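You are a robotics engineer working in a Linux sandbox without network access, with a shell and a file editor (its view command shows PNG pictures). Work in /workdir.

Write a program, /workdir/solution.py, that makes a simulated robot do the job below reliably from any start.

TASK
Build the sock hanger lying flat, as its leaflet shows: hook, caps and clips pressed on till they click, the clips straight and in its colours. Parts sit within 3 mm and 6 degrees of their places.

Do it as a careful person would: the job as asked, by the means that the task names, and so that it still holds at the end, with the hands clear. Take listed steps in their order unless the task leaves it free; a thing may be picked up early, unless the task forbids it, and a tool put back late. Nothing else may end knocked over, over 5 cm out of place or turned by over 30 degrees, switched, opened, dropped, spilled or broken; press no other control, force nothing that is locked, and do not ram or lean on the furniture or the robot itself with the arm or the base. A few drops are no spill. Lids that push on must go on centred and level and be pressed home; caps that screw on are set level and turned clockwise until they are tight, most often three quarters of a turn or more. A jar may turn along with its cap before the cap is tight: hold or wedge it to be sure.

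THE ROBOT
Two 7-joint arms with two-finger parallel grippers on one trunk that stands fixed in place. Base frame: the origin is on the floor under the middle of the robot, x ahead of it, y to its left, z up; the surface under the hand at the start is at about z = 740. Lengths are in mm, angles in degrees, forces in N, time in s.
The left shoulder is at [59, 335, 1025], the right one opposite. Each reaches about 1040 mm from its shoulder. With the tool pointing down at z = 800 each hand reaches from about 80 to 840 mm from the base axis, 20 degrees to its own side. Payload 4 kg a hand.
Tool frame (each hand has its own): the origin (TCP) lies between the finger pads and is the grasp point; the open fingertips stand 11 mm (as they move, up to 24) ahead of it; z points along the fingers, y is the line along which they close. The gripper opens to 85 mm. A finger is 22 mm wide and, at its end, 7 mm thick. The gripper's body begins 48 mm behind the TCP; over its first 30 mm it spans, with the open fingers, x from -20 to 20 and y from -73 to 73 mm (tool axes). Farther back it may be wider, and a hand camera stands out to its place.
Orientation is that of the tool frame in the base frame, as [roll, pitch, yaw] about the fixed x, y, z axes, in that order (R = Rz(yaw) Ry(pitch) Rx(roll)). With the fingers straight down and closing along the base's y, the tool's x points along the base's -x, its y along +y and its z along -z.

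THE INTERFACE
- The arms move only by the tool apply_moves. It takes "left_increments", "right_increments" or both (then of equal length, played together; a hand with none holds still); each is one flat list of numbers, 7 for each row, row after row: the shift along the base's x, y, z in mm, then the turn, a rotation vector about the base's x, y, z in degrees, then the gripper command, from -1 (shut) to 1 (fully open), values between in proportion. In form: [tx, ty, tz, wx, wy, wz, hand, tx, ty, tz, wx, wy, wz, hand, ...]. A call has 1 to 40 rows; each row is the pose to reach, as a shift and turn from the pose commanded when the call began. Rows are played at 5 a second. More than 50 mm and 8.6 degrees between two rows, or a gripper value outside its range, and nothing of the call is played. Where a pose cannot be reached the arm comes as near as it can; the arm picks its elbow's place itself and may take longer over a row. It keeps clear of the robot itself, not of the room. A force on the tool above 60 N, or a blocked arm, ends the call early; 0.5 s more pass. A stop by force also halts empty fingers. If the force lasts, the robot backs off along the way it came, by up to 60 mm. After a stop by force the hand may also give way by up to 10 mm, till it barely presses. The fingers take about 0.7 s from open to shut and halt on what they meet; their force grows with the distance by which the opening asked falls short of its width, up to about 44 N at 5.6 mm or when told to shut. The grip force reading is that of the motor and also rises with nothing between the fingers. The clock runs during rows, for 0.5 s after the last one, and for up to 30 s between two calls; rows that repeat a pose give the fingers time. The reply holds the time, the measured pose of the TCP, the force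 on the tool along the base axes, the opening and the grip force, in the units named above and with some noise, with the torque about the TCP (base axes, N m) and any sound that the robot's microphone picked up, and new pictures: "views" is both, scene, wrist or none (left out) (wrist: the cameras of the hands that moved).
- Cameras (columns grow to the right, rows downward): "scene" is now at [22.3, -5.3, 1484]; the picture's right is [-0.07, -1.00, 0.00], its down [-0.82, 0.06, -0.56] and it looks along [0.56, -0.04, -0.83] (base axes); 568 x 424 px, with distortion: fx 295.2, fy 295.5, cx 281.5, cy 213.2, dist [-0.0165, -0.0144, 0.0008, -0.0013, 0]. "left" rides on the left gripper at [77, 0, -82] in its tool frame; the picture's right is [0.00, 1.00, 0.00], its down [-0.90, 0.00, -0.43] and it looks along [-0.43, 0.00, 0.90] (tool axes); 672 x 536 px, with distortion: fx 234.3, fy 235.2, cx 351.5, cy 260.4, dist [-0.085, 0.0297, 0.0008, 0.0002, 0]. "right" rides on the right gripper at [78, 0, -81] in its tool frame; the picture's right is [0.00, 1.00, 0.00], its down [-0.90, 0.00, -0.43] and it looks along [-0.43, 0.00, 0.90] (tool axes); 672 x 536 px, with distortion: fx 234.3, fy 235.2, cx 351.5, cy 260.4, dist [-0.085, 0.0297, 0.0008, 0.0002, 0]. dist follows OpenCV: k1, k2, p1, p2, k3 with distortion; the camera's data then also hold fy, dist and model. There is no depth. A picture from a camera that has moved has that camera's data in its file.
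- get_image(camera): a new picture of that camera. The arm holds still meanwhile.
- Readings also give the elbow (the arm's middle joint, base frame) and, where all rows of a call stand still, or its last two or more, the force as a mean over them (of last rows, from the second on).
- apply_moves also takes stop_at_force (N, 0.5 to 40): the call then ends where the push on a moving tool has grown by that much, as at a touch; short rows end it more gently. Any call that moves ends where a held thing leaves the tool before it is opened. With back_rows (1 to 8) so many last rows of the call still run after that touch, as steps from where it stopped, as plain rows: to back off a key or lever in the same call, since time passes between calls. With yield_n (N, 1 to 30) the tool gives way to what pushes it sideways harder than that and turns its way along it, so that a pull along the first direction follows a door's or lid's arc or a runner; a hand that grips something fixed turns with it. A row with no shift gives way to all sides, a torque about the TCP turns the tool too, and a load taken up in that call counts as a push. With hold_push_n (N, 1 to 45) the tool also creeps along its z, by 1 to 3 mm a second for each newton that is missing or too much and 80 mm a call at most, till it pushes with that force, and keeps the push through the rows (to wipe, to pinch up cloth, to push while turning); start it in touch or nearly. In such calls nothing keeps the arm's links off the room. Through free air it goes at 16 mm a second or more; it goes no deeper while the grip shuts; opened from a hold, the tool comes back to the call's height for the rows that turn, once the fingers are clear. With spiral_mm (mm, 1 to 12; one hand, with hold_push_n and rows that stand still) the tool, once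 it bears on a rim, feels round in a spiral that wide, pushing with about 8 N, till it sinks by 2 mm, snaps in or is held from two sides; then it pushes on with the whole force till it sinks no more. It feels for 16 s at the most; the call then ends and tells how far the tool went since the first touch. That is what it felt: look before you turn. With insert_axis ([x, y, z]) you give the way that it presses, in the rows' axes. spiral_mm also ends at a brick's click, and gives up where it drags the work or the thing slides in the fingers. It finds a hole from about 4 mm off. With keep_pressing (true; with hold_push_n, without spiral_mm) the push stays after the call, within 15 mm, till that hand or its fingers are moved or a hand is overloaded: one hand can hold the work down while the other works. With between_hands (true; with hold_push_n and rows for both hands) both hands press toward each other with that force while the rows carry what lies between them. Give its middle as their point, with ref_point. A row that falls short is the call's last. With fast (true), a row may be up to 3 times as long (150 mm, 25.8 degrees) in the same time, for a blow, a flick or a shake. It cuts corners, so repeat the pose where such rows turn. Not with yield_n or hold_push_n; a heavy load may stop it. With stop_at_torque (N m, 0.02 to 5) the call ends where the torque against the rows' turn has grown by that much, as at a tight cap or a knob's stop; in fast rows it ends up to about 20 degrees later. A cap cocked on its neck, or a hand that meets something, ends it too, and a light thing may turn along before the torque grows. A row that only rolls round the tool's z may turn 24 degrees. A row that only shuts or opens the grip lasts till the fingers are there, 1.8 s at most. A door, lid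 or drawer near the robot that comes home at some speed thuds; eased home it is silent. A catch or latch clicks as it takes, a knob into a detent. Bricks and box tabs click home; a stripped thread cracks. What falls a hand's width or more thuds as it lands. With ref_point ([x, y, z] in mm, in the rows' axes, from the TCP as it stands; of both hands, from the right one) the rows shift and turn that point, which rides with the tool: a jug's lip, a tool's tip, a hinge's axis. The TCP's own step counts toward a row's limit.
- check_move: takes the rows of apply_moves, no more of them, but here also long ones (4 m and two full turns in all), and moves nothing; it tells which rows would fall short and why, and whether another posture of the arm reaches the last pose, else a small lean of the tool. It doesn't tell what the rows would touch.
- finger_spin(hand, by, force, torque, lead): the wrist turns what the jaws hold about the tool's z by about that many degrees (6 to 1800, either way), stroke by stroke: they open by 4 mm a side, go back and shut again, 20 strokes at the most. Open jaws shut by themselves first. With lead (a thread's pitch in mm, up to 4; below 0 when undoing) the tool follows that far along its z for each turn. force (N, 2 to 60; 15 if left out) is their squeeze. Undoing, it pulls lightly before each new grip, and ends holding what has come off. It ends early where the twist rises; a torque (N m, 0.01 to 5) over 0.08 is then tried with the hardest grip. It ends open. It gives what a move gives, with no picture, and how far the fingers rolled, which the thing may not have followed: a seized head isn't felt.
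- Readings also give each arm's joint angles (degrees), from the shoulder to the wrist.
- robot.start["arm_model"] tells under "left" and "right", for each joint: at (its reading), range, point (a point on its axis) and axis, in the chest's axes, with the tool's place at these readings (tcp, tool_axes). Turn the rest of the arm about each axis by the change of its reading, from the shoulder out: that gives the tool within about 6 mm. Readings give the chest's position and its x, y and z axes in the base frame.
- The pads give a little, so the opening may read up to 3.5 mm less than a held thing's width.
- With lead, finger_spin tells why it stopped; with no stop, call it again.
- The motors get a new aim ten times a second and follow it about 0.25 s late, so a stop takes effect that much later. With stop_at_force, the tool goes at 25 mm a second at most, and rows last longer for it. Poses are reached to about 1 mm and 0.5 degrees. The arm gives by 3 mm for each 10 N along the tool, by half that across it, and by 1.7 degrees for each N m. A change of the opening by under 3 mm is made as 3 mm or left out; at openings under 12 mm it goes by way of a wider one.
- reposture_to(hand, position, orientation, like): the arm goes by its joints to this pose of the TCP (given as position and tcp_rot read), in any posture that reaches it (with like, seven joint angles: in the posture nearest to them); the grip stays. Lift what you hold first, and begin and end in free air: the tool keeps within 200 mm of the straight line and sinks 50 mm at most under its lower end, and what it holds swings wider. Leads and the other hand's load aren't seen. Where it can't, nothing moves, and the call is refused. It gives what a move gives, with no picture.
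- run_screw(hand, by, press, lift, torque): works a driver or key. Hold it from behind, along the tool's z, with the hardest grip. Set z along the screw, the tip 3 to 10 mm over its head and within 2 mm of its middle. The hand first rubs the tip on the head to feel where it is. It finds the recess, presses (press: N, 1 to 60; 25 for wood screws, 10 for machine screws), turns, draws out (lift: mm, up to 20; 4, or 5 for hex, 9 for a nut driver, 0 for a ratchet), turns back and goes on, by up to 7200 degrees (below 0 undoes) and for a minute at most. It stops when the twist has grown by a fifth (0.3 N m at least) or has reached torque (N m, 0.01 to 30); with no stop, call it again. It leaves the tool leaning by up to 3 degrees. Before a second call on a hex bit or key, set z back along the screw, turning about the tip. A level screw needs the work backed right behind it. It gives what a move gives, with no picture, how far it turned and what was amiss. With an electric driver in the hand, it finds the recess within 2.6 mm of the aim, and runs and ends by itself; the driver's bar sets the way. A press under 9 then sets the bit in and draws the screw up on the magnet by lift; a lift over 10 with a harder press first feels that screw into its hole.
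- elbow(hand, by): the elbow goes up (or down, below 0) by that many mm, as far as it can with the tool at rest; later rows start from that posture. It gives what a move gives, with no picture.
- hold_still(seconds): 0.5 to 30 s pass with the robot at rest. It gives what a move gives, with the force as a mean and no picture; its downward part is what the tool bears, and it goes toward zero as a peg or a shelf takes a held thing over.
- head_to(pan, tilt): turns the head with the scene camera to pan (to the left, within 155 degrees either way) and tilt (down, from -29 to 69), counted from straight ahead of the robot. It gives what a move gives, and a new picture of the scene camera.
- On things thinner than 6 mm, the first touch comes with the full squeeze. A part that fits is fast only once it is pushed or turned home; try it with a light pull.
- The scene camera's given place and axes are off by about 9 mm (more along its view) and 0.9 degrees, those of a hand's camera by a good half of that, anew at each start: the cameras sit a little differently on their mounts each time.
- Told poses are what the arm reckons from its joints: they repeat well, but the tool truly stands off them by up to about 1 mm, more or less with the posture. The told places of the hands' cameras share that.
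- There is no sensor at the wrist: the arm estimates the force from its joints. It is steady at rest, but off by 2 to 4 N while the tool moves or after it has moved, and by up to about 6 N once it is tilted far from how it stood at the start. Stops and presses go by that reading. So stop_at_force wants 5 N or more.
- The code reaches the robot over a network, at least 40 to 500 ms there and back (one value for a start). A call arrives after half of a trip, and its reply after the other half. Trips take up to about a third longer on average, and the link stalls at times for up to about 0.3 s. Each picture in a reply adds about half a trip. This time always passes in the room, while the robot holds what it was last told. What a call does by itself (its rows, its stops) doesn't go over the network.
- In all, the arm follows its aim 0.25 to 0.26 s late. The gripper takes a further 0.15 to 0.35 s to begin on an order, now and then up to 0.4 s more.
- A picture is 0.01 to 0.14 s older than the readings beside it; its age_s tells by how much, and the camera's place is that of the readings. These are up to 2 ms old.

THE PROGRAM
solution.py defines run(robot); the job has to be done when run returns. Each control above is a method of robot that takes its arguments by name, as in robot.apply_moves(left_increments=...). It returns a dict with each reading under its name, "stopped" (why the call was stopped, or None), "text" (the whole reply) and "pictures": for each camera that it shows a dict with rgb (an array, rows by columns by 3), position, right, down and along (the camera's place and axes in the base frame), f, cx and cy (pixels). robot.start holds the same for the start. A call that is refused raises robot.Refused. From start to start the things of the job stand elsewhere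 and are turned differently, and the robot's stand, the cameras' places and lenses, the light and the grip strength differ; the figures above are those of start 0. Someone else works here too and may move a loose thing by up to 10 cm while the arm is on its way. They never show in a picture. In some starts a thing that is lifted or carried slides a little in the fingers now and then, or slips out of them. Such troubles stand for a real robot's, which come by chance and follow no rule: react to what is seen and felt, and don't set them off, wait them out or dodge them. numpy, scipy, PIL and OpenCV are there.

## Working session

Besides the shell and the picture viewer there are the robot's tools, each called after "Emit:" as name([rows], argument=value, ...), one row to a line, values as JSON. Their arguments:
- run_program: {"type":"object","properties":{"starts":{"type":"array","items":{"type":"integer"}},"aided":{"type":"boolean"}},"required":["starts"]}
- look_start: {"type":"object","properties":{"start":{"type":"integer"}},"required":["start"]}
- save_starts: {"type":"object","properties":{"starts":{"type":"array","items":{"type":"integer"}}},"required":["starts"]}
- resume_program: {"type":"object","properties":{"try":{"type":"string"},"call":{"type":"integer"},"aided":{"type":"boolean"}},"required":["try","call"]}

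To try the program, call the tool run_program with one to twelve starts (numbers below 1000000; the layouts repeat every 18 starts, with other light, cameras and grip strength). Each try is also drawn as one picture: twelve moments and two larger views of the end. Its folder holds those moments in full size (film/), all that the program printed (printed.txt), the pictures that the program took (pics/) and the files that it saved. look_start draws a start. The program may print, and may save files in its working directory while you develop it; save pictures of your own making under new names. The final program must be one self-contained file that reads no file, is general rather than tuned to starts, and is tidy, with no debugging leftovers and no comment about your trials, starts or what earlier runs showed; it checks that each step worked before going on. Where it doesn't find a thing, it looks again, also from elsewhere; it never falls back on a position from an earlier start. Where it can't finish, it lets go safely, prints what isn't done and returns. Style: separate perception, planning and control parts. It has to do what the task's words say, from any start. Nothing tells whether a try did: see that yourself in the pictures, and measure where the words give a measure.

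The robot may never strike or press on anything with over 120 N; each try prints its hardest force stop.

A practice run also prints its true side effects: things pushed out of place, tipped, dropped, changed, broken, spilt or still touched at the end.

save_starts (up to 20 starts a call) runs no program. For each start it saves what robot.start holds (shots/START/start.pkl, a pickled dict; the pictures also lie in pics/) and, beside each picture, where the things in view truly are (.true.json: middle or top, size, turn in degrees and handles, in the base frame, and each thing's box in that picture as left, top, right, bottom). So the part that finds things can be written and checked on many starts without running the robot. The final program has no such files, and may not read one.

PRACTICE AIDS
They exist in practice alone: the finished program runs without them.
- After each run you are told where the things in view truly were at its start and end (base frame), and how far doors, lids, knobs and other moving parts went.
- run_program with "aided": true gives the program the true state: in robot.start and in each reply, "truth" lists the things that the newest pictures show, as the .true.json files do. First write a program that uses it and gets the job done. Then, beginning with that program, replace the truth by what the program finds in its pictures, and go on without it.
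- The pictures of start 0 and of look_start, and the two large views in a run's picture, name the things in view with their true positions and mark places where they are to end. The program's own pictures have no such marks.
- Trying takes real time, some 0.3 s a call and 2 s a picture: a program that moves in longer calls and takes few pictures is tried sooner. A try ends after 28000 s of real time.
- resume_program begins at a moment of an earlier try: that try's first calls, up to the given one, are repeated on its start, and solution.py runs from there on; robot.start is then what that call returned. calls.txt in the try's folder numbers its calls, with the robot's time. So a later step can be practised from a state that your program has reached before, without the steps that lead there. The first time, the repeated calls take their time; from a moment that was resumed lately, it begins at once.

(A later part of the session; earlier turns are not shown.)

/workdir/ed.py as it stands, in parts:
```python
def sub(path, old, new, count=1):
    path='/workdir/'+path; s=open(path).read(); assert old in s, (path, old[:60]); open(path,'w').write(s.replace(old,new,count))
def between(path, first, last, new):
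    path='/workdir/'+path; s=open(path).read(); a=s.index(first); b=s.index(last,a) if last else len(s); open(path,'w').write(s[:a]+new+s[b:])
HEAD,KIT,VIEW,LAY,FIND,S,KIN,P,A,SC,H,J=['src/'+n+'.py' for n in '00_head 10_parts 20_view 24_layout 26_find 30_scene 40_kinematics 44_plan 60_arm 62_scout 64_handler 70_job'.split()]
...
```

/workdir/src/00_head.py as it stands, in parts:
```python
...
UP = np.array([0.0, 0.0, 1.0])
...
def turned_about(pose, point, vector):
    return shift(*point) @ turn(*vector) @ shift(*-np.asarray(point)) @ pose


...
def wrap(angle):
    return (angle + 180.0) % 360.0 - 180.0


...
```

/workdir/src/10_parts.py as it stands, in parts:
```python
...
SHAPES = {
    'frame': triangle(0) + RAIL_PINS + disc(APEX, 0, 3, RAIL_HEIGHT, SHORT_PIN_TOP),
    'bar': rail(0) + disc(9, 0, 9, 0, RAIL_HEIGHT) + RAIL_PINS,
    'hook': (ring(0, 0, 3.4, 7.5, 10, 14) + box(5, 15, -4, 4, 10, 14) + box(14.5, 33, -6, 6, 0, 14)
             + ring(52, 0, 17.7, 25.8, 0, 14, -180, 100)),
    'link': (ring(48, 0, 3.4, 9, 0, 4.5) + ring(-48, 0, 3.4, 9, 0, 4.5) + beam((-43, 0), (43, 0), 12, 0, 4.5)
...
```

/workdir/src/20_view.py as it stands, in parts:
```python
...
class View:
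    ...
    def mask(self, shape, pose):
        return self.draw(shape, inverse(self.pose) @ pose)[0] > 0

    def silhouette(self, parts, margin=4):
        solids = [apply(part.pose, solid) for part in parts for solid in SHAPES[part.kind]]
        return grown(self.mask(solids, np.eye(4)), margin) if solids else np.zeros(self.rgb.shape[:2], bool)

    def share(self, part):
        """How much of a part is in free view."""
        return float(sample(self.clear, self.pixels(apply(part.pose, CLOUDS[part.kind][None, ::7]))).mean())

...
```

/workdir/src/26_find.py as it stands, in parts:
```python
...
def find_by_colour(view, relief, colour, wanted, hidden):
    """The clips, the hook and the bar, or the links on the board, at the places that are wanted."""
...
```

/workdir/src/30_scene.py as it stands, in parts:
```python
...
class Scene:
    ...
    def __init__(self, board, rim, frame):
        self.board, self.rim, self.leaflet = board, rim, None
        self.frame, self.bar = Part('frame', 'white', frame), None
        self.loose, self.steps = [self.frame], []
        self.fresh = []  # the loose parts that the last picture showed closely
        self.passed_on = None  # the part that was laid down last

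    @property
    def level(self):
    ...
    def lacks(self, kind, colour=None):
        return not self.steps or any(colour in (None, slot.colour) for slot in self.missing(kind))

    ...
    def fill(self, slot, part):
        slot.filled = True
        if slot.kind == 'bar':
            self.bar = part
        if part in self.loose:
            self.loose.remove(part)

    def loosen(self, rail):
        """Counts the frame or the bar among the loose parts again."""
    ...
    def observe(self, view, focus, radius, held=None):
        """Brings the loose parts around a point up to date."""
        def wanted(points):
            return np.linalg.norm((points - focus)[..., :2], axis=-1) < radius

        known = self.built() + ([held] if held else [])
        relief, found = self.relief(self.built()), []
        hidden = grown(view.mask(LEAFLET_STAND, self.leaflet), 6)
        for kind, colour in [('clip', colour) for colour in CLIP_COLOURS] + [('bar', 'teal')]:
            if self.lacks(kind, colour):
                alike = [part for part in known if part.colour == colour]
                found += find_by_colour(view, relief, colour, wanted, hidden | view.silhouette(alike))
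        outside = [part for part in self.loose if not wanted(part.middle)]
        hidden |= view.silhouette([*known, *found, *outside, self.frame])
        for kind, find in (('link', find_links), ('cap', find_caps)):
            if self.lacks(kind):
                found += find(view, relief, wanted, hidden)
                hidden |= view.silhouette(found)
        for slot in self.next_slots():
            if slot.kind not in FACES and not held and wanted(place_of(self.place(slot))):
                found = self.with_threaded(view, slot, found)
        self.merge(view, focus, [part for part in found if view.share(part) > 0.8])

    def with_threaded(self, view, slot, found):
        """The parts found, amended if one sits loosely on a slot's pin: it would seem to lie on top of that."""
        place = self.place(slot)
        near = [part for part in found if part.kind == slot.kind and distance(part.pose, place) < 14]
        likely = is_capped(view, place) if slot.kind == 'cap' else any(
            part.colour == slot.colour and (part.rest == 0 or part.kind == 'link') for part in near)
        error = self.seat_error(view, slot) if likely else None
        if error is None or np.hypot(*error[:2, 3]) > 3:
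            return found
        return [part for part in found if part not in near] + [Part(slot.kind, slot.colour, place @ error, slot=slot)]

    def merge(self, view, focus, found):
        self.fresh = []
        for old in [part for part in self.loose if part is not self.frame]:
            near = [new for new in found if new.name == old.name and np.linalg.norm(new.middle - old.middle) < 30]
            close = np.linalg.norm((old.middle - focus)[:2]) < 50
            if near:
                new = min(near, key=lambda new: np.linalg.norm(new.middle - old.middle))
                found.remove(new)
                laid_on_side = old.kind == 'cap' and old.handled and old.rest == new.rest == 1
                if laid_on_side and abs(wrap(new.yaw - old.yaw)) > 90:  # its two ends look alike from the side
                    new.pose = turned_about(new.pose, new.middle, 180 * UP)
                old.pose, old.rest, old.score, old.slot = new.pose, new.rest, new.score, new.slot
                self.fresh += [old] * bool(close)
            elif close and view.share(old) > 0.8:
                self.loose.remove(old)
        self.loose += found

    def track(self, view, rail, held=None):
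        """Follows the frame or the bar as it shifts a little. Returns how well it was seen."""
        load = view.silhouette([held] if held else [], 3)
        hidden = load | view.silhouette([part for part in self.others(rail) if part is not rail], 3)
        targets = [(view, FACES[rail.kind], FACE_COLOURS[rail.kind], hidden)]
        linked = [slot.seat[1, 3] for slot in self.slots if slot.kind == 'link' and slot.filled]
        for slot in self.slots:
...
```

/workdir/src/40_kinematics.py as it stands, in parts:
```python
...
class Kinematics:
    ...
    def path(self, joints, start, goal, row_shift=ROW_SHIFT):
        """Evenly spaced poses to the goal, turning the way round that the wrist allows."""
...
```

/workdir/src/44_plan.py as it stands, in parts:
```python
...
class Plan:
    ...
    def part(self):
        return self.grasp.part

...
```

```bash
cd /workdir && cat src/62_scout.py; cat dev.py; cat tx/tillhook.py; tail -40 runs/072_start97/log.txt | cut -c1-220
```

```text
# ======================================================================================
# Control: taking the cameras to where they see what is needed
# ======================================================================================

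INSPECTION_STOPS = np.array([[85, 0, 0], [-40, 85, 0], [-40, -85, 0], [-125, -85, 0], [-125, 85, 0]])  # frame's axes


class Scout:
    """Builds up the scene and keeps it up to date."""

    def __init__(self, arms):
        self.arms, self.scene, self.searches = arms, None, 0

    def view_of(self, point, gap, yaws=(0,), pitch=12.0, roll=0.0, ray=-27.0):
        """A picture of a point by the working hand, or None if it can't get there."""
        arm = self.arms.working
        arm.opening = FULL_OPENING
        for yaw in yaws:
            for pose in arm.reach.viewpoints(np.asarray(point, float), gap, yaw, pitch, roll, ray):
                if arm.try_going(arm.raised(pose, self.scene.level)):
                    return arm.look()
        return None

    def view_by_either(self, *arguments, **options):
        for arm in self.arms:
            self.arms.use(arm.side)
            view = self.view_of(*arguments, **options)
            if view:
                return view
        return None

    def find_workplace(self):
        for ahead, pitch in ((380, 20), (460, 35), (420, 5)):
            views = []
            for arm in self.arms:
                arm.go_upright(shift(ahead, 280 * arm.reach.outward, 1000) @ tool_axes(0, pitch))
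                views.append(arm.look())
            board = find_board(views)
            if board is None:
                continue
            for view in views:
                view.camera.cast = measure_cast(view, board)
            frame = find_rail(views, board, 'frame', 'white')
            if frame is not None:
                return Scene(board, 40.0, frame)
        raise Trouble('the board with the frame is nowhere to be seen')

    def survey(self, side):
        """Looks over one half of the table, and learns from the frame how that hand's camera sits."""
        scene, arm = self.scene, self.arms.use(side)
        outward, first_mount = arm.reach.outward, arm.camera.mount
        for _ in range(3):
            views = [self.view_of(apply(scene.board, [ahead, 280 * outward, 0]), 330, pitch=pitch, ray=-pitch)
                     for ahead, pitch in ((-30, 0), (70, 15))]
            views += [self.view_of(apply(scene.frame.pose, [25, 0, 10]), gap, [yaw * outward], 10, roll * outward, -10)
                      for gap, yaw, roll in ((250, -70, 0), (250, 60, 0), (220, 0, -25), (160, 0, 0), (300, 0, 0))]
            views = [view for view in views if view]
            frame, found = calibrate(views, scene.frame.pose)
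            if found > 0.8:
                arm.camera.calibrated = True
                scene.frame.pose = frame
                return views
            arm.camera.mount = first_mount
            frame = find_rail(views[-1:], scene.board, 'frame', 'white')
            scene.frame.pose = scene.frame.pose if frame is None else frame
        raise Trouble(f"the {side} camera's pictures of the frame don't agree")

    def read_leaflet(self):
        """Finds the leaflet and reads the clips' colours from it."""
        scene = self.scene
        for aside in (0, -120, 120):
            view = self.view_of(apply(scene.board, [190, aside, 0]), 260, pitch=18, ray=0)
            scene.leaflet = view and find_leaflet(view, scene.board)
            if scene.leaflet is None:
                continue
            self.arms.set_room(leaflet=scene.leaflet, leaflet_width=LEAFLET_WIDTH + 20)
            scene.observe(view, apply(scene.board, [190, aside, 0]), 250)
            plan = apply(scene.leaflet, on_leaflet(PLAN_MIDDLE, 30.0))
            for arm, gap in itertools.product(self.arms, (180, 160, 200)):
                self.arms.use(arm.side)
                view = self.view_of(plan, gap, [heading(scene.leaflet)], pitch=20, ray=5)
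                leaflet = view and find_leaflet(view, scene.board)
                colours = leaflet is not None and read_colours(view, leaflet)
                if colours:
                    return colours
        raise Trouble("the leaflet can't be read")

    def explore(self):
        """Finds the board, the leaflet and the parts."""
        scene = self.scene = self.find_workplace()
        self.arms.set_room(middle=scene.board[1, 3], half_width=TABLE_WIDTH / 2 - 10,
                           leaflet=scene.board @ shift(BOARD_DEPTH / 2 + 40, 0, -BOARD_THICKNESS))
        for arm, other in itertools.permutations(self.arms):
            arm.reach.set_room(other_hand=place_of(other.reach.parking) + [30, 0, 0])
        views, levels = [], []
        for side in SIDES:
            views += self.survey(side)
            levels.append(scene.frame.pose[2, 3] + FACE_SEEMS_LOWER)
        scene.board = level_fit(views, BOARD, 'wood', at_height(scene.board, np.mean(levels)), [10, 5, 3])[0]
        scene.rim = find_rim(views, scene.board)
        scene.frame.pose = at_height(scene.frame.pose, scene.level)
        scene.steps = building_steps(*self.read_leaflet())
        for view in views:
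            height = view.pose[2, 3] - scene.level
            if height > 270:
                scene.observe(view, place_of(view.pose), 0.95 * height)
        scene.fresh = []

    def look_around(self, point, gap, radius, yaw=0.0):
        """Brings what is known around a point up to date. Returns the picture, or None."""
        scene, view = self.scene, self.view_of(point, gap, yaw + np.array([0, 45, -45, 90, -90, 180]))
        if not view:
            return None
        if scene.relief(scene.built()).space(np.asarray(point)) < 25 and not scene.work_lies_still(view):
            raise Trouble('the work has moved')
        scene.observe(view, point, radius)
        return view

    def look_at(self, part, yaw):
        if part is self.scene.frame:
            self.review()
            self.scene.fresh = [part]
        elif not self.look_around(part.middle, 290 if part.kind == 'bar' else 185, 110, yaw):
            raise Trouble(f"the {part.name} can't be seen")

    def overviews(self, site):
        """Pictures from above of the hanger's site, each from elsewhere, and the point that they look at."""
        middle = apply(site, [-40, 0, 0])
        for gap, yaw in ((290, 0), (350, 30), (350, -30)):
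            view = self.view_by_either(middle, gap, [yaw, yaw + 45, yaw - 45], pitch=10, ray=-18)
            if view:
                yield view, middle

    def review(self):
        """Looks at the whole work."""
        for view, middle in self.overviews(self.scene.frame.pose):
            if self.scene.locate_work(view):
                return self.scene.observe(view, middle, 240)
        raise Trouble("the work can't be found")

    def review_site(self, site):
        for view, middle in self.overviews(site):
            return self.scene.observe(view, middle, 240)
        raise Trouble("the new site can't be seen")

    def search(self, first_stops, is_enough):
        """Goes over the table, each time from elsewhere, till enough is known. Returns whether it is."""
        self.searches += 1
        stops = [apply(self.scene.board, [x, y, 0]) for y in (0, 220, 440, -220, -440) for x in (-120, 20, 170)]
        for point in first_stops + stops:
            self.arms.use(nearer_side(point))
            self.look_around(point, 250 - 25 * (self.searches % 3), 170, yaw=40 * (self.searches % 3 - 1))
            if is_enough():
                return True
        return False

    def inspect(self):
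        """Looks closely at the built hanger. Returns how each part lies in its place: None if it isn't seen there."""
        scene, errors, shears = self.scene, {}, []
        stops = apply(scene.frame.pose, INSPECTION_STOPS)
        nearest = {slot: np.argmin(np.linalg.norm(stops - apply(scene.place(slot), MIDDLES[slot.kind]), axis=1))
                   for slot in scene.slots if slot.kind not in FACES}
        for number, stop in enumerate(stops):
            view = self.view_by_either(stop, 200, heading(scene.frame.pose) + np.array([0, 30, -30]), ray=-12)
            slots = [slot for slot in nearest if nearest[slot] == number]
            found = {rail.kind: scene.track(view, rail) if view else 0.0 for rail in (scene.frame, scene.bar)}
            if min(found[slot.base] for slot in slots) < 0.5:
                raise Trouble('the work has moved')
            if min(found.values()) > 0.7 and any(slot.kind == 'link' for slot in slots):
                shears.append(scene.offset(scene.bar))
            errors.update({slot: scene.seat_error(view, slot) for slot in slots})
        if not shears:
            raise Trouble("the bar and the frame can't be seen together")
        bar = scene.slot_of('bar')
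        errors[bar] = halfway(shears[0], shears[-1])
        scene.bar.pose = scene.place(bar) @ errors[bar]
        return errors
import pickle,glob,time,sys
for _f in sorted(glob.glob('/workdir/src/*.py')): exec(compile(open(_f).read(),_f,'exec'))
np.set_printoptions(suppress=True,precision=2,linewidth=200)
def data(s): return pickle.load(open(f'/workdir/data/{s}.pkl','rb'))
def save(n,im): cv2.imwrite('/workdir/v/'+n,np.ascontiguousarray(im[...,::-1]))
def grid(ims,n):
    h=max(i.shape[0] for i in ims); w=max(i.shape[1] for i in ims)
    ims=[np.pad(i,((0,h-i.shape[0]),(0,w-i.shape[1]),(0,0))) for i in ims]; ims+=[ims[0]*0]*(-len(ims)%n)
    return np.vstack([np.hstack(ims[i:i+n]) for i in range(0,len(ims),n)])
def label(im,t,y=14): return cv2.putText(np.ascontiguousarray(im),str(t),(2,y),0,.45,(0,255,0),1)
def nominal(D):
    F=np.array([t for t in D['things'] if 'frame' in t['name']][0]['centre'])
    fx,y0=515+50*round((F[0]-515)/50),-15+50*round((F[1]+15)/50)
    if abs(F[0]-548)<2: fx=615
    return fx-65,y0
def true_pose(t):
    k=t['name'].split()[-1]; c=(np.min(HULLS[k],0)+np.max(HULLS[k],0))/2
    return shift(*t['centre'])@turn(z=t['yaw']+90)@shift(*-c)
def cast_of(D,side):
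    bx,y0=nominal(D); X,Y=np.meshgrid(np.arange(-150,150,5)+bx,np.arange(-420,420,5)+y0); B=np.stack([X,Y,X*0+749],-1)
    p=[p for p in D['pics'] if p['side']==side and p['tag']=='cal'][1]; v=View(p,Camera(),p['tool'],p['width']); uv=v.pixels(B)
    l=sample(v.logs,uv)[sample(v.clear,uv)>0]; return np.median(l-l[:,1:2],0)-WOOD_TINT
def overlay(v,shape,pose,im=None,z=1,col=(0,255,0),colour=None):
    if im is None: im=cv2.resize(v.rgb,None,fx=z,fy=z,interpolation=cv2.INTER_CUBIC)
    px,n,_=v.outline(shape,inverse(v.pose)@pose)
    for q in (px+.5)*z-.5:
        x,y=np.round(q).astype(int)
        if 0<=x<im.shape[1] and 0<=y<im.shape[0]: im[y,x]=col
    return im
CAL=pickle.load(open('/workdir/data/cal.pkl','rb'))
def views_of(s,D=None):
    D=D or data(s); cams={side:Camera(CAL[s,side][0],CAL[s,side][1],True) for side in SIDES}; out=[]
    for p in D['pics']:
        v=View(p,cams[p['side']],p['tool'],p['width']); v.tag=p['tag'] if isinstance(p['tag'],str) else 'part'; v.side=p['side']; v.truth=p['truth']
        v.target=None if isinstance(p['tag'],str) else p['tag'][1]; out.append(v)
    return D,out
def crop(v,X,r,z,im=None):
    c=v.pixels(np.array(X,float)); im=cv2.resize(v.rgb,None,fx=z,fy=z,interpolation=cv2.INTER_CUBIC) if im is None else im
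    return cv2.getRectSubPix(im,(2*r*z,2*r*z),tuple((c+.5)*z))
LAY=pickle.load(open('/workdir/data/lay.pkl','rb'))
def hidden_of(s,v): return grown(v.mask(SHAPES['frame'],CAL[s,v.side][2])|v.mask(LEAFLET_STAND,LAY[s][2]),6)
import json
from PIL import Image
def run_dir(r): return sorted(glob.glob(f'/workdir/runs/*{r}*'))[-1]
_L={}
def looks(r):
    d=run_dir(r)
    if d not in _L: _L[d]=pickle.load(open(d+'/looks.pkl','rb'))
    return _L[d]['looks']
def relook(r,n):
    """view, scene, held as they were when picture n was taken"""
    d=run_dir(r); L=[l for l in looks(r) if l['n']==n][0]
    fs=sorted((f for f in glob.glob(d+'/pics/*.png') if not f.split('/')[-1].startswith('000')),key=lambda f:int(f.split('/')[-1].split('_')[0]))
    f=fs[len(fs)-len(looks(r))+[l['n'] for l in looks(r)].index(n)][:-4]; p=json.load(open(f+'.json')); p['rgb']=np.array(Image.open(f+'.png').convert('RGB'))
    v=View(p,Camera(L['mount'],L['cast'],L['calibrated']),L['tool'],L['width']); v.truth=L['truth']; v.number=n; S=L['scene']; sc=None
    if S:
        sc=Scene(S['board'],S['rim'],S['frame']); sc.leaflet=S['leaflet']
        sc.loose=[sc.frame if q[0]=='frame' else Part(*q) for q in S['loose']]
        if S['slots']:
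            cs=[c for c,_ in S['slots']]; sc.steps=building_steps(cs[-12:-6],cs[-6:])
            for s,(c,fl) in zip(sc.slots,S['slots']): s.filled=fl
        if S['bar'] is not None: sc.bar=Part('bar','teal',S['bar'])
    return v,sc,L['held'] and Part(*L['held'])
def draw_scene(v,sc,held=None,z=2):
    im=cv2.resize(v.rgb,None,fx=z,fy=z,interpolation=cv2.INTER_CUBIC)
    for p in sc.built(): overlay(v,SHAPES[p.kind],p.pose,im,z,(0,255,0))
    for p in sc.loose: overlay(v,SHAPES[p.kind],p.pose,im,z,(255,0,255))
    if held: overlay(v,SHAPES[held.kind],held.pose,im,z,(255,255,255))
    return im
_step = Builder.step
def step(self):
    if self.scene.slot_of('hook').filled:
        print('HOOK askew', self.scene.slot_of('hook').askew); return True
    return _step(self)
Builder.step = step
Builder.undone = lambda self: []
  #169 522s l 4 [523.1 127.3 854.3 y94.9 p12.0 r-0.1] F [-3.  0.  1.] w85.3 J [32 42  5] E 183   
  #170 picture 171_left
  observe view171 [521.3  137.87 771.95] 110 (1.9s)
     gone teal hook r3 [531.7 97.4 756.5 h74.2 t90.0] s0.44
> next_plan
< next_plan Plan(left G(teal hook r0 [474.2 177.2 749.1 h80.3 t0.0] s0.79 tool[473.8 175.0 782.2 y80.3 p12.0 r-0.0] w15.0 o31.0) -> <the hook>) (0.0s)
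> look_at teal hook r0 [474.2 177.2 749.1 h80.3 t0.0] s0.79 80.28
  #171 526s l 4 [479.9 211.0 838.6 y80.4 p12.0 r-0.0] F [-3. -1.  1.] w85.3 J [26 34  4] E 230   
  #172 picture 173_left
  observe view173 [481.58 220.59 756.14] 110 (1.8s)
     fresh teal hook r0 [474.5 176.8 749.1 h80.2 t0.0] s0.87 moved [ 0.38 -0.39  0.  ]
     new teal hook r3 [531.9 97.7 756.5 h74.4 t90.0] s0.45
> next_plan
< next_plan Plan(left G(teal hook r3 [531.9 97.7 756.5 h74.4 t90.0] s0.45 tool[520.6 147.5 810.4 y94.9 p-0.0 r-0.0] w14.0 o40.0) -> [619.0 379.6 754.2 h-20.5 t45.0]) (0.1s)
> look_at teal hook r3 [531.9 97.7 756.5 h74.4 t90.0] s0.45 94.91
  #173 530s l 4 [522.2 127.6 854.1 y95.0 p12.0 r-0.0] F [-1. -0.  1.] w85.3 J [32 42  5] E 184   
  #174 picture 175_left
  observe view175 [521.39 138.14 771.95] 110 (1.9s)
     gone teal hook r3 [531.9 97.7 756.5 h74.4 t90.0] s0.45
> next_plan
< next_plan Plan(left G(teal hook r0 [474.0 177.1 749.1 h80.2 t0.0] s0.79 tool[473.7 174.9 782.2 y80.2 p12.0 r-0.0] w15.0 o31.0) -> <the hook>) (0.0s)
> look_at teal hook r0 [474.0 177.1 749.1 h80.2 t0.0] s0.79 80.19
  #175 534s l 4 [479.1 210.9 838.8 y80.2 p12.0 r-0.0] F [-2.  1. -1.] w85.3 J [26 34  4] E 231   
  #176 picture 177_left
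  observe view177 [481.54 220.49 756.14] 110 (2.0s)
     fresh teal hook r0 [474.2 176.6 749.1 h80.2 t0.0] s0.86 moved [ 0.18 -0.5   0.  ]
     new teal hook r3 [531.6 97.4 756.5 h74.6 t90.0] s0.43
> next_plan
< next_plan Plan(left G(teal hook r3 [531.6 97.4 756.5 h74.6 t90.0] s0.43 tool[520.2 147.2 810.4 y95.1 p-0.0 r-0.0] w14.0 o40.0) -> [619.0 379.6 754.2 h-20.5 t45.0]) (0.1s)
> look_at teal hook r3 [531.6 97.4 756.5 h74.6 t90.0] s0.43 95.09
  #177 538s l 4 [522.2 126.7 854.3 y95.1 p12.1 r-0.1] F [-2.  0.  0.] w85.3 J [32 42  5] E 183   
  #178 picture 179_left
  observe view179 [521.   137.86 771.95] 110 (2.0s)
     gone teal hook r3 [531.6 97.4 756.5 h74.6 t90.0] s0.43
!! TROUBLE the job makes no headway
> set_down
#179 541s l 2 [522.3 127.2 854.6 y95.0 p12.1 r-0.1] F [-2.  0.  1.] w85.3 J [32 42  5] E 184   
#180 545s l 15 [500.5 259.9 879.6 y-0.1 p-0.3 r-0.1] F [ 0. -0.  0.] w85.3 J [ -9  32 -27] E 371   
#181 548s l reposture_to [250.3 399.8 1000.0 y-0.1 p0.0 r-0.0] F [-1.  0.  0.] w85.3 J [-18 -12   2] E 310   
END 181 calls 548.0 s; cpu 139
```

```bash
cd /workdir && cp -r src src_bak6 && python3 - <<'EOF'
import sys; sys.path.insert(0,'/workdir')
from ed import *
sub(S,"""        self.passed_on = None  # the part that was laid down last
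""","""        self.passed_on = None  # the part that was laid down last
        self.mirages = []  # what seemed a part from afar but not from close by, since anything was last moved or sought
""")
sub(S,"""        self.loose.remove(part)
        self.fresh = []
        part.handled""","""        self.loose.remove(part)
        self.fresh, self.mirages = [], []
        part.handled""")
sub(S,"""                found += find_by_colour(view, relief, colour, wanted, hidden | view.silhouette(alike))
""","""                found += find_by_colour(view, relief, colour, wanted, hidden | view.silhouette(alike))
        found = [part for part in found if part.kind != 'hook' or self.may_be_hook(view, part)]
""")
sub(S,"""    def with_threaded(self, view, slot, found):""","""    def may_be_hook(self, view, part):
        \"\"\"Whether a part is the loose hook rather than an end of the bar whose rest is out of view.\"\"\"
        bar = view.silhouette([other for other in self.loose if other.kind == 'bar'])
        return self.lacks('hook') and bar[view.mask(SHAPES['hook'], part.pose)].mean() < 0.6

    def with_threaded(self, view, slot, found):""")
between(S,"    def merge(self, view, focus, found):","        self.loose += found\n",'''    def merge(self, view, focus, found):
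        def is_close(part):
            return np.linalg.norm((part.middle - focus)[:2]) < 50

        def matches(part, others):
            return [other for other in others
                    if other.name == part.name and np.linalg.norm(other.middle - part.middle) < 30]

        self.fresh = []
        for old in [part for part in self.loose if part is not self.frame]:
            if near := matches(old, found):
                new = min(near, key=lambda new: np.linalg.norm(new.middle - old.middle))
                found.remove(new)
                laid_on_side = old.kind == 'cap' and old.handled and old.rest == new.rest == 1
                if laid_on_side and abs(wrap(new.yaw - old.yaw)) > 90:  # its two ends look alike from the side
                    new.pose = turned_about(new.pose, new.middle, 180 * UP)
                self.fresh += [old] * bool(is_close(old))
                old.pose, old.rest, old.score, old.slot = new.pose, new.rest, new.score, new.slot
            elif is_close(old) and view.share(old) > 0.8:
                self.loose.remove(old)
                self.mirages.append(old)
        self.loose += [new for new in found if is_close(new) or not matches(new, self.mirages)]
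''')
sub(SC,"""        self.searches += 1
""","""        self.searches, self.scene.mirages = self.searches + 1, []
""")
EOF
cat ed.py; sed -n 100,165p src/30_scene.py; grep -n "merge\|observe" wrap/dev_wrap.py
```

```text
def sub(path, old, new, count=1):
    path='/workdir/'+path; s=open(path).read(); assert old in s, (path, old[:60]); open(path,'w').write(s.replace(old,new,count))
def between(path, first, last, new):
    path='/workdir/'+path; s=open(path).read(); a=s.index(first); b=s.index(last,a) if last else len(s); open(path,'w').write(s[:a]+new+s[b:])
HEAD,KIT,VIEW,LAY,FIND,S,KIN,P,A,SC,H,J=['src/'+n+'.py' for n in '00_head 10_parts 20_view 24_layout 26_find 30_scene 40_kinematics 44_plan 60_arm 62_scout 64_handler 70_job'.split()]
W='wrap/dev_wrap.py'
            self.loose.remove(part)

    def loosen(self, rail):
        """Counts the frame or the bar among the loose parts again."""
        self.slot_of(rail.kind).filled, self.bar = False, None if rail is self.bar else self.bar
        self.loose.append(rail)

    def take(self, part):
        self.loose.remove(part)
        self.fresh, self.mirages = [], []
        part.handled, part.misses, part.tried, part.slot, part.presses = part.handled + 1, 0, (), None, 0

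    def observe(self, view, focus, radius, held=None):
        """Brings the loose parts around a point up to date."""
        def wanted(points):
            return np.linalg.norm((points - focus)[..., :2], axis=-1) < radius

        known = self.built() + ([held] if held else [])
        relief, found = self.relief(self.built()), []
        hidden = grown(view.mask(LEAFLET_STAND, self.leaflet), 6)
        for kind, colour in [('clip', colour) for colour in CLIP_COLOURS] + [('bar', 'teal')]:
            if self.lacks(kind, colour):
                alike = [part for part in known if part.colour == colour]
                found += find_by_colour(view, relief, colour, wanted, hidden | view.silhouette(alike))
        found = [part for part in found if part.kind != 'hook' or self.may_be_hook(view, part)]
        outside = [part for part in self.loose if not wanted(part.middle)]
        hidden |= view.silhouette([*known, *found, *outside, self.frame])
        for kind, find in (('link', find_links), ('cap', find_caps)):
            if self.lacks(kind):
                found += find(view, relief, wanted, hidden)
                hidden |= view.silhouette(found)
        for slot in self.next_slots():
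            if slot.kind not in FACES and not held and wanted(place_of(self.place(slot))):
                found = self.with_threaded(view, slot, found)
        self.merge(view, focus, [part for part in found if view.share(part) > 0.8])

    def may_be_hook(self, view, part):
        """Whether a part is the loose hook rather than an end of the bar whose rest is out of view."""
        bar = view.silhouette([other for other in self.loose if other.kind == 'bar'])
        return self.lacks('hook') and bar[view.mask(SHAPES['hook'], part.pose)].mean() < 0.6

    def with_threaded(self, view, slot, found):
        """The parts found, amended if one sits loosely on a slot's pin: it would seem to lie on top of that."""
        place = self.place(slot)
        near = [part for part in found if part.kind == slot.kind and distance(part.pose, place) < 14]
        likely = is_capped(view, place) if slot.kind == 'cap' else any(
            part.colour == slot.colour and (part.rest == 0 or part.kind == 'link') for part in near)
        error = self.seat_error(view, slot) if likely else None
        if error is None or np.hypot(*error[:2, 3]) > 3:
            return found
        return [part for part in found if part not in near] + [Part(slot.kind, slot.colour, place @ error, slot=slot)]

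    def merge(self, view, focus, found):
        def is_close(part):
            return np.linalg.norm((part.middle - focus)[:2]) < 50

        def matches(part, others):
            return [other for other in others
                    if other.name == part.name and np.linalg.norm(other.middle - part.middle) < 30]

        self.fresh = []
        for old in [part for part in self.loose if part is not self.frame]:
            if near := matches(old, found):
                new = min(near, key=lambda new: np.linalg.norm(new.middle - old.middle))
                found.remove(new)
                laid_on_side = old.kind == 'cap' and old.handled and old.rest == new.rest == 1
60:_observe = Scene.observe
61:def observe(self, view, focus, radius, held=None):
62:    t0 = time.process_time(); before = {id(p): (p, p.pose) for p in self.loose}; _observe(self, view, focus, radius, held)
63:    P(f'observe {show(view)} {np.array(focus)} {radius:.0f} ({time.process_time() - t0:.1f}s)')
69:Scene.observe = observe
```

```bash
cd /workdir && cat src/60_arm.py src/64_handler.py
```

```text
# ======================================================================================
# Control: one arm
# ======================================================================================

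PRESS_FORCES, TOUCH_FORCE, LET_UP_FORCE = (32, 45), 8, 2


class Arm:
    """Moves one arm, and keeps track of what it reads and holds."""

    def __init__(self, robot, side):
        self.robot, self.side, self.camera = robot, side, Camera()
        self.kinematics = Kinematics(robot.start, side)
        self.reach = Reach(self.kinematics, side)
        self.clicked, self.grasp = False, None
        self.read(robot.start)
        self.aim, self.opening = self.pose, FULL_OPENING

    def read(self, reply):
        self.pose = shift(*reply[self.side + '_position'])
        self.pose[:3, :3] = Rotation.from_euler('xyz', reply[self.side + '_tcp_rot'], degrees=True).as_matrix()
        self.joints = np.array(reply[self.side + '_joint angles'], float)
        self.width = reply[self.side + '_width']
        self.clicked |= any(sound in str(reply.get('heard')) for sound in ('snap', 'click'))

    @property
    def held(self):
        """The part in the fingers, where it is now."""
        return self.grasp and replace(self.grasp.part, pose=self.pose @ self.grasp.grip)

    def look(self):
        return View(self.robot.get_image(camera=self.side)['pictures'][self.side], self.camera, self.pose, self.width)

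    def play(self, poses, **options):
        """Plays poses as rows. Returns why the arm stopped early, or None."""
        grip = float(np.clip(2 * self.opening / FULL_OPENING - 1, -1, 1))
        stopped = None
        while poses and not stopped:
            rows = []
            for pose in poses[:40]:
                twist = rotation_vector(pose @ inverse(self.aim))
                if rows and np.linalg.norm(twist) > 165:
                    break
                rows.append([*(pose[:3, 3] - self.aim[:3, 3]), *twist, grip])
            reply = self.robot.apply_moves(**{self.side + '_increments': np.ravel(rows).tolist()}, **options)
            self.read(reply)
            self.aim, poses = poses[len(rows) - 1], poses[len(rows):]
            stopped = reply['stopped'] or ('out of reach' if 'out of reach' in reply['text'] else None)
        # The next rows count from here, which makes up for the arm's steady lag but not for its scatter.
        self.aim = self.pose if stopped or 'hold_push_n' in options else halfway(self.aim, self.pose)
        return stopped

    def rows(self, goals, row_shift=ROW_SHIFT):
        """Poses through the goals; the arm dwells at each, so that it cuts no corner."""
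        poses, joints = [self.aim], self.joints
        for goal in goals:
            leg = self.kinematics.path(joints, poses[-1], goal, row_shift)
            poses += leg + [goal] * (1 if goal is goals[-1] else 2)
            for pose in leg if goal is not goals[-1] else ():
                followed = self.kinematics.follow(joints, pose)
                joints = joints if followed is None else followed
        return poses[1:]

    def check(self, stopped):
        if self.grasp and not self.grasp.holds(self.width):
            raise Trouble(f'the {self.grasp.part.name} has slipped out of the fingers')
        if stopped:
            raise Trouble(f'the {self.side} arm was stopped: {stopped}')

    def move(self, *goals, row_shift=ROW_SHIFT):
        """Goes straight through the goals in free air."""
        self.check(self.play(self.rows(goals, row_shift)))

    def reposture(self, pose, joints):
        angles = Rotation.from_matrix(pose[:3, :3]).as_euler('xyz', degrees=True)
        self.read(self.robot.reposture_to(hand=self.side, position=pose[:3, 3].tolist(), orientation=angles.tolist(),
                                          like=joints.tolist()))
        self.aim = self.pose

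    def try_going(self, *goals, then=()):
        """Goes to the goals by a way that leaves the arm able to go on. Returns whether there is one."""
        load = apply(self.grasp.grip, HULLS[self.grasp.part.kind][::4]) if self.grasp else np.zeros((0, 3))
        route = self.reach.route(self.joints, list(goals), list(then), load)
        for posture, leg in route or ():
            if posture is not None:
                self.reposture(self.pose, posture)
            self.move(*leg)
        return route is not None

    def go(self, *goals, then=()):
        if not self.try_going(*goals, then=then):
            raise Trouble(f'the {self.side} arm finds no way')

    def go_upright(self, pose):
        """Goes to a high pose by way of the neutral one, and ends with the elbow at its highest."""
        if not self.try_going(self.reach.neutral):  # where no way has room to spare, the shortest has to do
            self.play(self.rows([self.reach.neutral], 15))
        self.reposture(pose, self.kinematics.with_elbow_up(self.reach.postures[0], pose))

    def raised(self, pose, level):
        """A pose, lifted till the hand and its load are clear of all that lies on the board."""
        points = hand_points(0, FULL_OPENING)
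        if self.grasp:
            points = np.vstack([points, apply(self.grasp.grip, HULLS[self.grasp.part.kind])])
        return shift(z=max(0.0, level + CARRY_HEIGHT - apply(pose, points)[:, 2].min())) @ pose

    def set_opening(self, opening):
        self.opening = opening
        self.play([self.aim])

    def settle(self, goal):
        """Goes to a near pose, and once more from a little higher if it wasn't reached closely."""
        self.move(goal, row_shift=12)
        if distance(self.pose, goal) > 0.6:
            self.move(shift(z=4) @ goal, goal)

    def lower(self, goal, row_shift):
        """Goes toward a goal till something is touched. Returns how far above the goal the hand stays."""
        stopped = self.play(self.rows([goal], row_shift), stop_at_force=TOUCH_FORCE)
        self.check(None if stopped and 'force' in stopped else stopped)
        return self.pose[2, 3] - goal[2, 3]

    def press(self, point):
        """Pushes straight down at a point that the hand is touching, harder till it clicks, and lets up.

        The arm bends aside under the load, so it is led against that bend: else it would drag the work along.
        Where it bends far, it counts as blocked at the end of a push and lets up by itself.
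        """
        travel, twist = self.kinematics.give(self.joints, point - place_of(self.pose))
        axis, load = travel / np.linalg.norm(travel), TOUCH_FORCE / 2
        for force in (*PRESS_FORCES, LET_UP_FORCE):
            if force == load or self.clicked and force > load:
                continue
            rows = np.arange(max(8, (force - load) // 4)) + 1
            turns = np.outer(np.minimum(2 * rows / len(rows), 1), twist * (force - load) / -axis[2])
            poses = [turned_about(self.aim, place_of(self.aim), vector) for vector in turns]
            stopped = self.play(poses, hold_push_n=force, insert_axis=axis.tolist())
            if stopped and 'blocked' not in stopped:
                return
            load = LET_UP_FORCE if stopped else force


class Arms:
    """The two arms: one works while the other is parked."""

    def __init__(self, robot):
        self.both = {side: Arm(robot, side) for side in SIDES}
        self.working = self.both['right']

    def __iter__(self):
        """The working arm, then the other."""
        return iter(sorted(self.both.values(), key=lambda arm: arm is not self.working))

    def set_room(self, **changes):
        for arm in self:
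            arm.reach.set_room(**changes)

    def park(self):
        arm = self.working
        if distance(arm.pose, arm.reach.parking) > 5:
            arm.go_upright(arm.reach.parking)

    def use(self, side):
        if side != self.working.side:
            self.park()
            self.working = self.both[side]
        return self.working


# ======================================================================================
# Control: handling the parts
# ======================================================================================

PIN_DEPTH = 8.0  # how far a part goes down its pin


class Handler:
    """Picks parts up, lays them down, mounts and straightens them with the working arm."""

    def __init__(self, arms, scene):
        self.arms, self.scene = arms, scene

    @property
    def arm(self):
        return self.arms.working

    def rise(self):
        self.arm.move(self.arm.raised(self.arm.pose, self.scene.level), row_shift=15)

    def check_load(self, view):
        """Sees how the held part really lies in the fingers. Returns whether that is plain."""
        arm = self.arm
        part = find_held(view, arm.held)
        if part.score > 0.45:
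            arm.grasp.grip = inverse(arm.pose) @ part.pose
        return part.score > 0.45

    def grip(self, grasp):
        """Comes down round a part and shuts the fingers on it."""
        arm, part, above = self.arm, grasp.part, shift(z=24 + grasp.sink) @ grasp.tool
        arm.opening = grasp.opening
        arm.go(arm.raised(above, self.scene.level), above, then=[grasp.tool])
        if part.failures < 2 and not is_still_there(arm.look(), part):
            raise Trouble(f'the {part.name} has moved')
        short = arm.lower(shift(z=grasp.sink) @ grasp.tool, 4)
        if short > 2:  # the force reading errs in motion, so a touch counts only if it comes again
            arm.move(shift(z=4) @ arm.pose)
            short = arm.lower(shift(z=grasp.sink) @ grasp.tool, 2)
        if short < 2 and grasp.sink > 0.5:
            arm.set_opening(grasp.width + SNUG_GAP)
            short = arm.lower(grasp.tool, 2) / 2
        if short > 2:
            raise Trouble(f'the fingers met something at the {part.name}')
        arm.set_opening(0)
        if not grasp.holds(arm.width) or arm.width > grasp.opening - 2:
            raise Trouble(f'the fingers missed the {part.name}')

    def pick(self, grasp):
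        arm, scene, part = self.arm, self.scene, grasp.part
        part.misses, part.tried = part.misses + 1, (*part.tried, grasp.tool)
        self.grip(grasp)
        missed_by = inverse(grasp.tool) @ arm.pose
        grasp.grip = shift(0, missed_by[1, 3], 0) @ inverse(missed_by) @ grasp.grip
        if part.kind not in FACES and scene.relief(scene.built()).crowds(part):
            self.ease_off_work(grasp)
        arm.grasp = grasp
        scene.take(part)
        arm.move(shift(z=8) @ arm.pose, arm.raised(arm.pose, scene.level), row_shift=20)

    def ease_off_work(self, grasp):
        """Lifts a part that lies by the hanger a little, and puts it back if the hanger comes along."""
        arm, scene, part, start = self.arm, self.scene, grasp.part, self.arm.pose
        arm.move(shift(z=20) @ start, row_shift=5)
        if scene.work_lies_still(arm.look(), replace(part, pose=arm.pose @ grasp.grip)):
            return
        arm.lower(start, 3)
        self.let_go()
        if part.slot:  # it was pressed home, though not heard
            scene.fill(part.slot, part)
        raise Trouble(f'the {part.name} is caught on the hanger')

    def nudge(self, plan):
        """Slides a part along under the shut fingertips."""
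        arm, part, above = self.arm, plan.part, shift(z=14) @ plan.tool
        part.nudges, part.misses, self.scene.fresh = part.nudges + 1, 0, []
        arm.opening = 0
        arm.go(arm.raised(above, self.scene.level), above, then=[plan.tool])
        if arm.lower(shift(z=-12) @ plan.tool, 2) > 1:
            arm.play(arm.rows([arm.pose, shift(*plan.stroke) @ arm.pose], 4), hold_push_n=TOUCH_FORCE)
            part.pose = shift(*plan.stroke) @ part.pose
        self.rise()

    def move_work(self, plan):
        """Lifts the hanger off whatever lies within it, and sets it down elsewhere."""
        arm, scene, lift = self.arm, self.scene, shift(z=REMOVAL_HEIGHT)
        start, goal = plan.grasp.tool, plan.motion @ plan.grasp.tool
        arm.go(lift @ start, then=[start, lift @ start, lift @ goal, goal])
        self.grip(plan.grasp)
        arm.move(lift @ start, lift @ goal, shift(z=20) @ goal, row_shift=12)
        arm.lower(goal, 3)
        for rail in scene.rails:
            rail.pose = plan.motion @ rail.pose
        for part in scene.loose:
            part.misses = part.nudges = part.failures = 0
        self.let_go()

    def let_go(self, gap=RELEASE_GAP):
        """Opens the fingers a little, and draws them back and up; one that lies under the part slides out level."""
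        arm = self.arm
        arm.set_opening(arm.width + gap)
        arm.grasp = None
        backward = -arm.pose[:3, 2]
        if lies_sideways(arm.pose):
            goals = [shift(z=2.5) @ arm.pose, shift(*26 * backward[:2], 4) @ arm.pose]
        else:
            goals = [shift(*22 * backward if backward[2] < 0.85 else 14 * UP) @ arm.pose]
        arm.move(*goals, arm.raised(goals[-1], self.scene.level), row_shift=15)

    def lay_down(self, target):
        """Carries the held part to a pose on the board and lets it go there."""
        arm, scene, grasp = self.arm, self.scene, self.arm.grasp
        part, handling, tool = grasp.part, grasp.handling, target @ inverse(grasp.grip)
        over, landed = arm.raised(tool, scene.level), handling.landing(part.kind, target, scene.level)
        if over[2, 3] > arm.pose[2, 3] + 12:
            arm.try_going(at_height(arm.pose, over[2, 3]))
        arm.go(over, then=[tool])
        view = arm.look()
        self.check_load(view)
        part.pose = arm.held.pose
        scene.observe(view, apply(landed, MIDDLES[part.kind]), 100, arm.held)
        if scene.obstacles(part).space(apply(landed, CLOUDS[part.kind])).min() < 3:
            raise Trouble(f'something lies where the {part.name} was to go')
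        tool = let_go_at(grasp, target, scene.level) @ inverse(grasp.grip)
        arm.move(shift(z=22) @ tool)
        arm.lower(shift(z=-5 * lies_sideways(tool)) @ tool, 4)
        part.pose, part.rest = handling.landing(part.kind, arm.held.pose, scene.level), handling.rest
        part.doubted = False
        scene.loose.append(part)
        scene.fresh, scene.passed_on = [], part
        self.let_go(handling.gap)

    def thread(self, start, goal, tries):
        """Lowers an eye from just above its pin to well down it. Returns whether it went on."""
        arm, search = self.arm, PinSearch()
        for _ in range(tries):
            offset = shift(*search.next_offset())
            arm.settle(offset @ start)
            if arm.lower(offset @ goal, 1.5) < 0.62 * (start[2, 3] - goal[2, 3] - 3):
                return True
            search.missed(place_of(arm.pose) - place_of(start))
            arm.move(shift(z=start[2, 3] - arm.pose[2, 3] + 1) @ arm.pose)
        return False

    def thread_link(self, slot, tries):
        """Tilts the link onto the bar's pin first, then draws the bar along till the frame's pin fits too."""
        arm, scene = self.arm, self.scene
        seat, tool = scene.place(slot), inverse(arm.grasp.grip)
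        pin = apply(scene.bar.pose, [0, slot.seat[1, 3], END_PIN_TOP])
        tilted = turn(z=heading(seat)) @ turn(y=-5) @ shift(RAIL_SPACING / 2)
        start, goal = (shift(*pin + height * UP) @ tilted @ tool for height in (3, -5.5))
        arm.move(shift(z=6) @ start, row_shift=20)
        if not self.thread(start, goal, tries):
            return False
        pin = apply(seat, [-RAIL_SPACING / 2, 0, pin[2] - seat[2, 3] - 5.5])
        if not self.thread(shift(*pin) @ tilted @ tool, shift(z=0.5) @ seat @ tool, 2 * tries):
            return False
        arm.lower(at_height(arm.pose, (seat @ tool)[2, 3]), 1.5)
        return True

    def bring_onto_pin(self, slot):
        """Holds the part beside its pin, sees where both are, and threads it."""
        arm, scene, intended = self.arm, self.scene, self.arm.grasp.grip
        rails = [scene.frame, scene.bar] if slot.kind == 'link' else [scene.rail(slot.base)]
        for tries in (3, 5, 8):
            hover = hover_pose(slot, scene.place(slot)) @ inverse(arm.grasp.grip)
            arm.go(arm.raised(hover, scene.level), hover, then=[scene.place(slot) @ inverse(arm.grasp.grip)])
            view = arm.look()
            if not self.check_load(view) or slope(inverse(intended) @ arm.grasp.grip) > MOST_SAG[slot.kind]:
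                raise Trouble(f'the part for {slot.name} is held badly')
            if min([scene.track(view, rail, arm.held) for rail in rails]) < 0.5:
                raise Trouble('the work has moved')
            seat = scene.place(slot) @ inverse(arm.grasp.grip)
            lowest = shift(z=4 if slot.kind == 'hook' else 0) @ seat
            if headroom(scene.obstacles(None), lowest, hand_points(arm.width, arm.width + RELEASE_GAP, -1)) < 0:
                raise Trouble(f'the fingers have no room at {slot.name}')
            if slot.kind == 'link':
                done = self.thread_link(slot, tries)
            else:
                arm.move(at_height(seat, hover[2, 3]), row_shift=20)
                done = self.thread(shift(z=PIN_DEPTH + 3) @ seat, seat, tries)
            if done:
                return
            self.rise()
        raise Trouble(f"the pin for {slot.name} wasn't found")

    def look_at_seat(self, slot):
        """A picture of the part under the hand, and how that lies in its place: None if it isn't seen there."""
        self.arm.set_opening(FULL_OPENING)
        view = self.arm.look()
        if self.scene.track(view, self.scene.rail(slot.base)) < 0.5:
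            raise Trouble('the work has moved')
        return view, self.scene.seat_error(view, slot)

    def hover_over(self, slot, holds):
        """Brings either hand over a part. Returns the first of the holds that it can take from there."""
        scene = self.scene
        relief = scene.relief([part for part in scene.others(None) if part.slot is not slot])
        for hold, arm in itertools.product(holds, self.arms):
            tool, straight = scene.swung(slot) @ hold.tool, scene.place(slot) @ hold.tool
            if headroom(relief, tool, hand_points(hold.opening, hold.opening, 1)) > 0 and arm.reach.allows(tool, 30):
                if self.arms.use(arm.side).try_going(arm.raised(tool, scene.level), then=[tool, straight]):
                    return hold
        raise Trouble(f'neither hand gets at {slot.name}')

    def press_with_fingertips(self, slot):
        """Presses a part that sits on its pin with the shut fingertips. It swivels only till then."""
        while True:
            hold = self.hover_over(slot, pressing_holds(slot.kind))
            error = self.look_at_seat(slot)[1]
            if error is None or np.hypot(*error[:2, 3]) > 3:
                raise Trouble(f"the part for {slot.name} isn't on its pin")
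            if slot.kind == 'cap' or abs(slot.askew) < STRAIGHT[slot.kind] or slot.turns >= MOST_TURNS:
                break
            self.straighten(slot)
        arm, place = self.arm, self.scene.swung(slot)
        arm.clicked = False
        arm.set_opening(0)
        arm.settle(shift(z=12) @ place @ hold.tool)
        if arm.lower(shift(z=-3) @ place @ hold.tool, 1.5) < 7:
            arm.press(apply(place, hold.point))

    def straighten(self, slot):
        """Grips a part that sits on its pin as it lies, and turns it straight."""
        scene, slot.turns = self.scene, slot.turns + 1
        hold = self.hover_over(slot, squaring_holds(slot.kind))
        self.look_at_seat(slot)
        arm, tool = self.arm, scene.swung(slot) @ hold.tool
        arm.set_opening(hold.opening)
        arm.settle(shift(z=18) @ tool)
        if arm.lower(tool, 3) > 2:
            raise Trouble(f'the fingers met something at {slot.name}')
        arm.set_opening(0)
        arm.move(at_height(scene.place(slot) @ hold.tool, arm.pose[2, 3]), row_shift=3)
        slot.askew = 0.0
        if slot.kind == 'link':
            scene.bar.pose = scene.place(scene.slot_of('bar'))
        self.let_go()

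    def press_home(self, part):
        """Presses a part that sits on its pin till it clicks, and checks it."""
        slot, part.presses = part.slot, part.presses + 1
        self.press_with_fingertips(slot)
        if not self.arm.clicked:
            raise Trouble(f"{slot.name} didn't click")
        self.scene.fill(slot, part)
        self.rise()
        self.look_at_seat(slot)

    def mount(self, slot):
        """Brings the held part onto its pin, presses it home and checks it."""
        arm, scene, part = self.arm, self.scene, self.arm.grasp.part
        arm.clicked = False
        self.bring_onto_pin(slot)
        if slot.kind in ('cap', 'clip'):
            arm.lower(at_height(arm.pose, (scene.place(slot) @ inverse(arm.grasp.grip))[2, 3] - 2), 1.5)
            arm.press((place_of(scene.place(slot)) + place_of(arm.pose)) / 2)
        part.pose, part.slot, slot.askew = scene.place(slot), slot, 0.0
        scene.loose.append(part)
        if arm.clicked:
            scene.fill(slot, part)
        self.let_go()
        if slot.kind == 'link':
            view, error = self.look_at_seat(slot)
            if not scene.lies_on_pins(view, slot, error):
                raise Trouble(f"{slot.name} doesn't lie on its pins")
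            scene.fill(slot, part)
        elif slot.filled:
            self.look_at_seat(slot)
        else:
            self.press_home(part)

    def free_hand(self):
        """After trouble: lifts the hand clear, and finds out whether it still holds its part."""
        arm, scene = self.arm, self.scene
        if arm.grasp:
            arm.set_opening(0)
        if arm.grasp and not arm.grasp.holds(arm.width):
            scene.loose += [scene.frame] * (arm.grasp.part is scene.frame)
            arm.grasp = None
        if not arm.grasp and arm.opening == 0 and arm.width > 2:
            arm.set_opening(arm.width + RELEASE_GAP)
        with suppress(Trouble):
            self.rise()

    def set_down(self):
        """Lowers whatever is held till it touches, and lets it go."""
        arm = self.arm
        if arm.grasp:
            underside = apply(arm.held.pose, HULLS[arm.held.kind])[:, 2].min()
            arm.lower(shift(z=self.scene.level - BOARD_THICKNESS - underside) @ arm.pose, 4)
            self.let_go()
```

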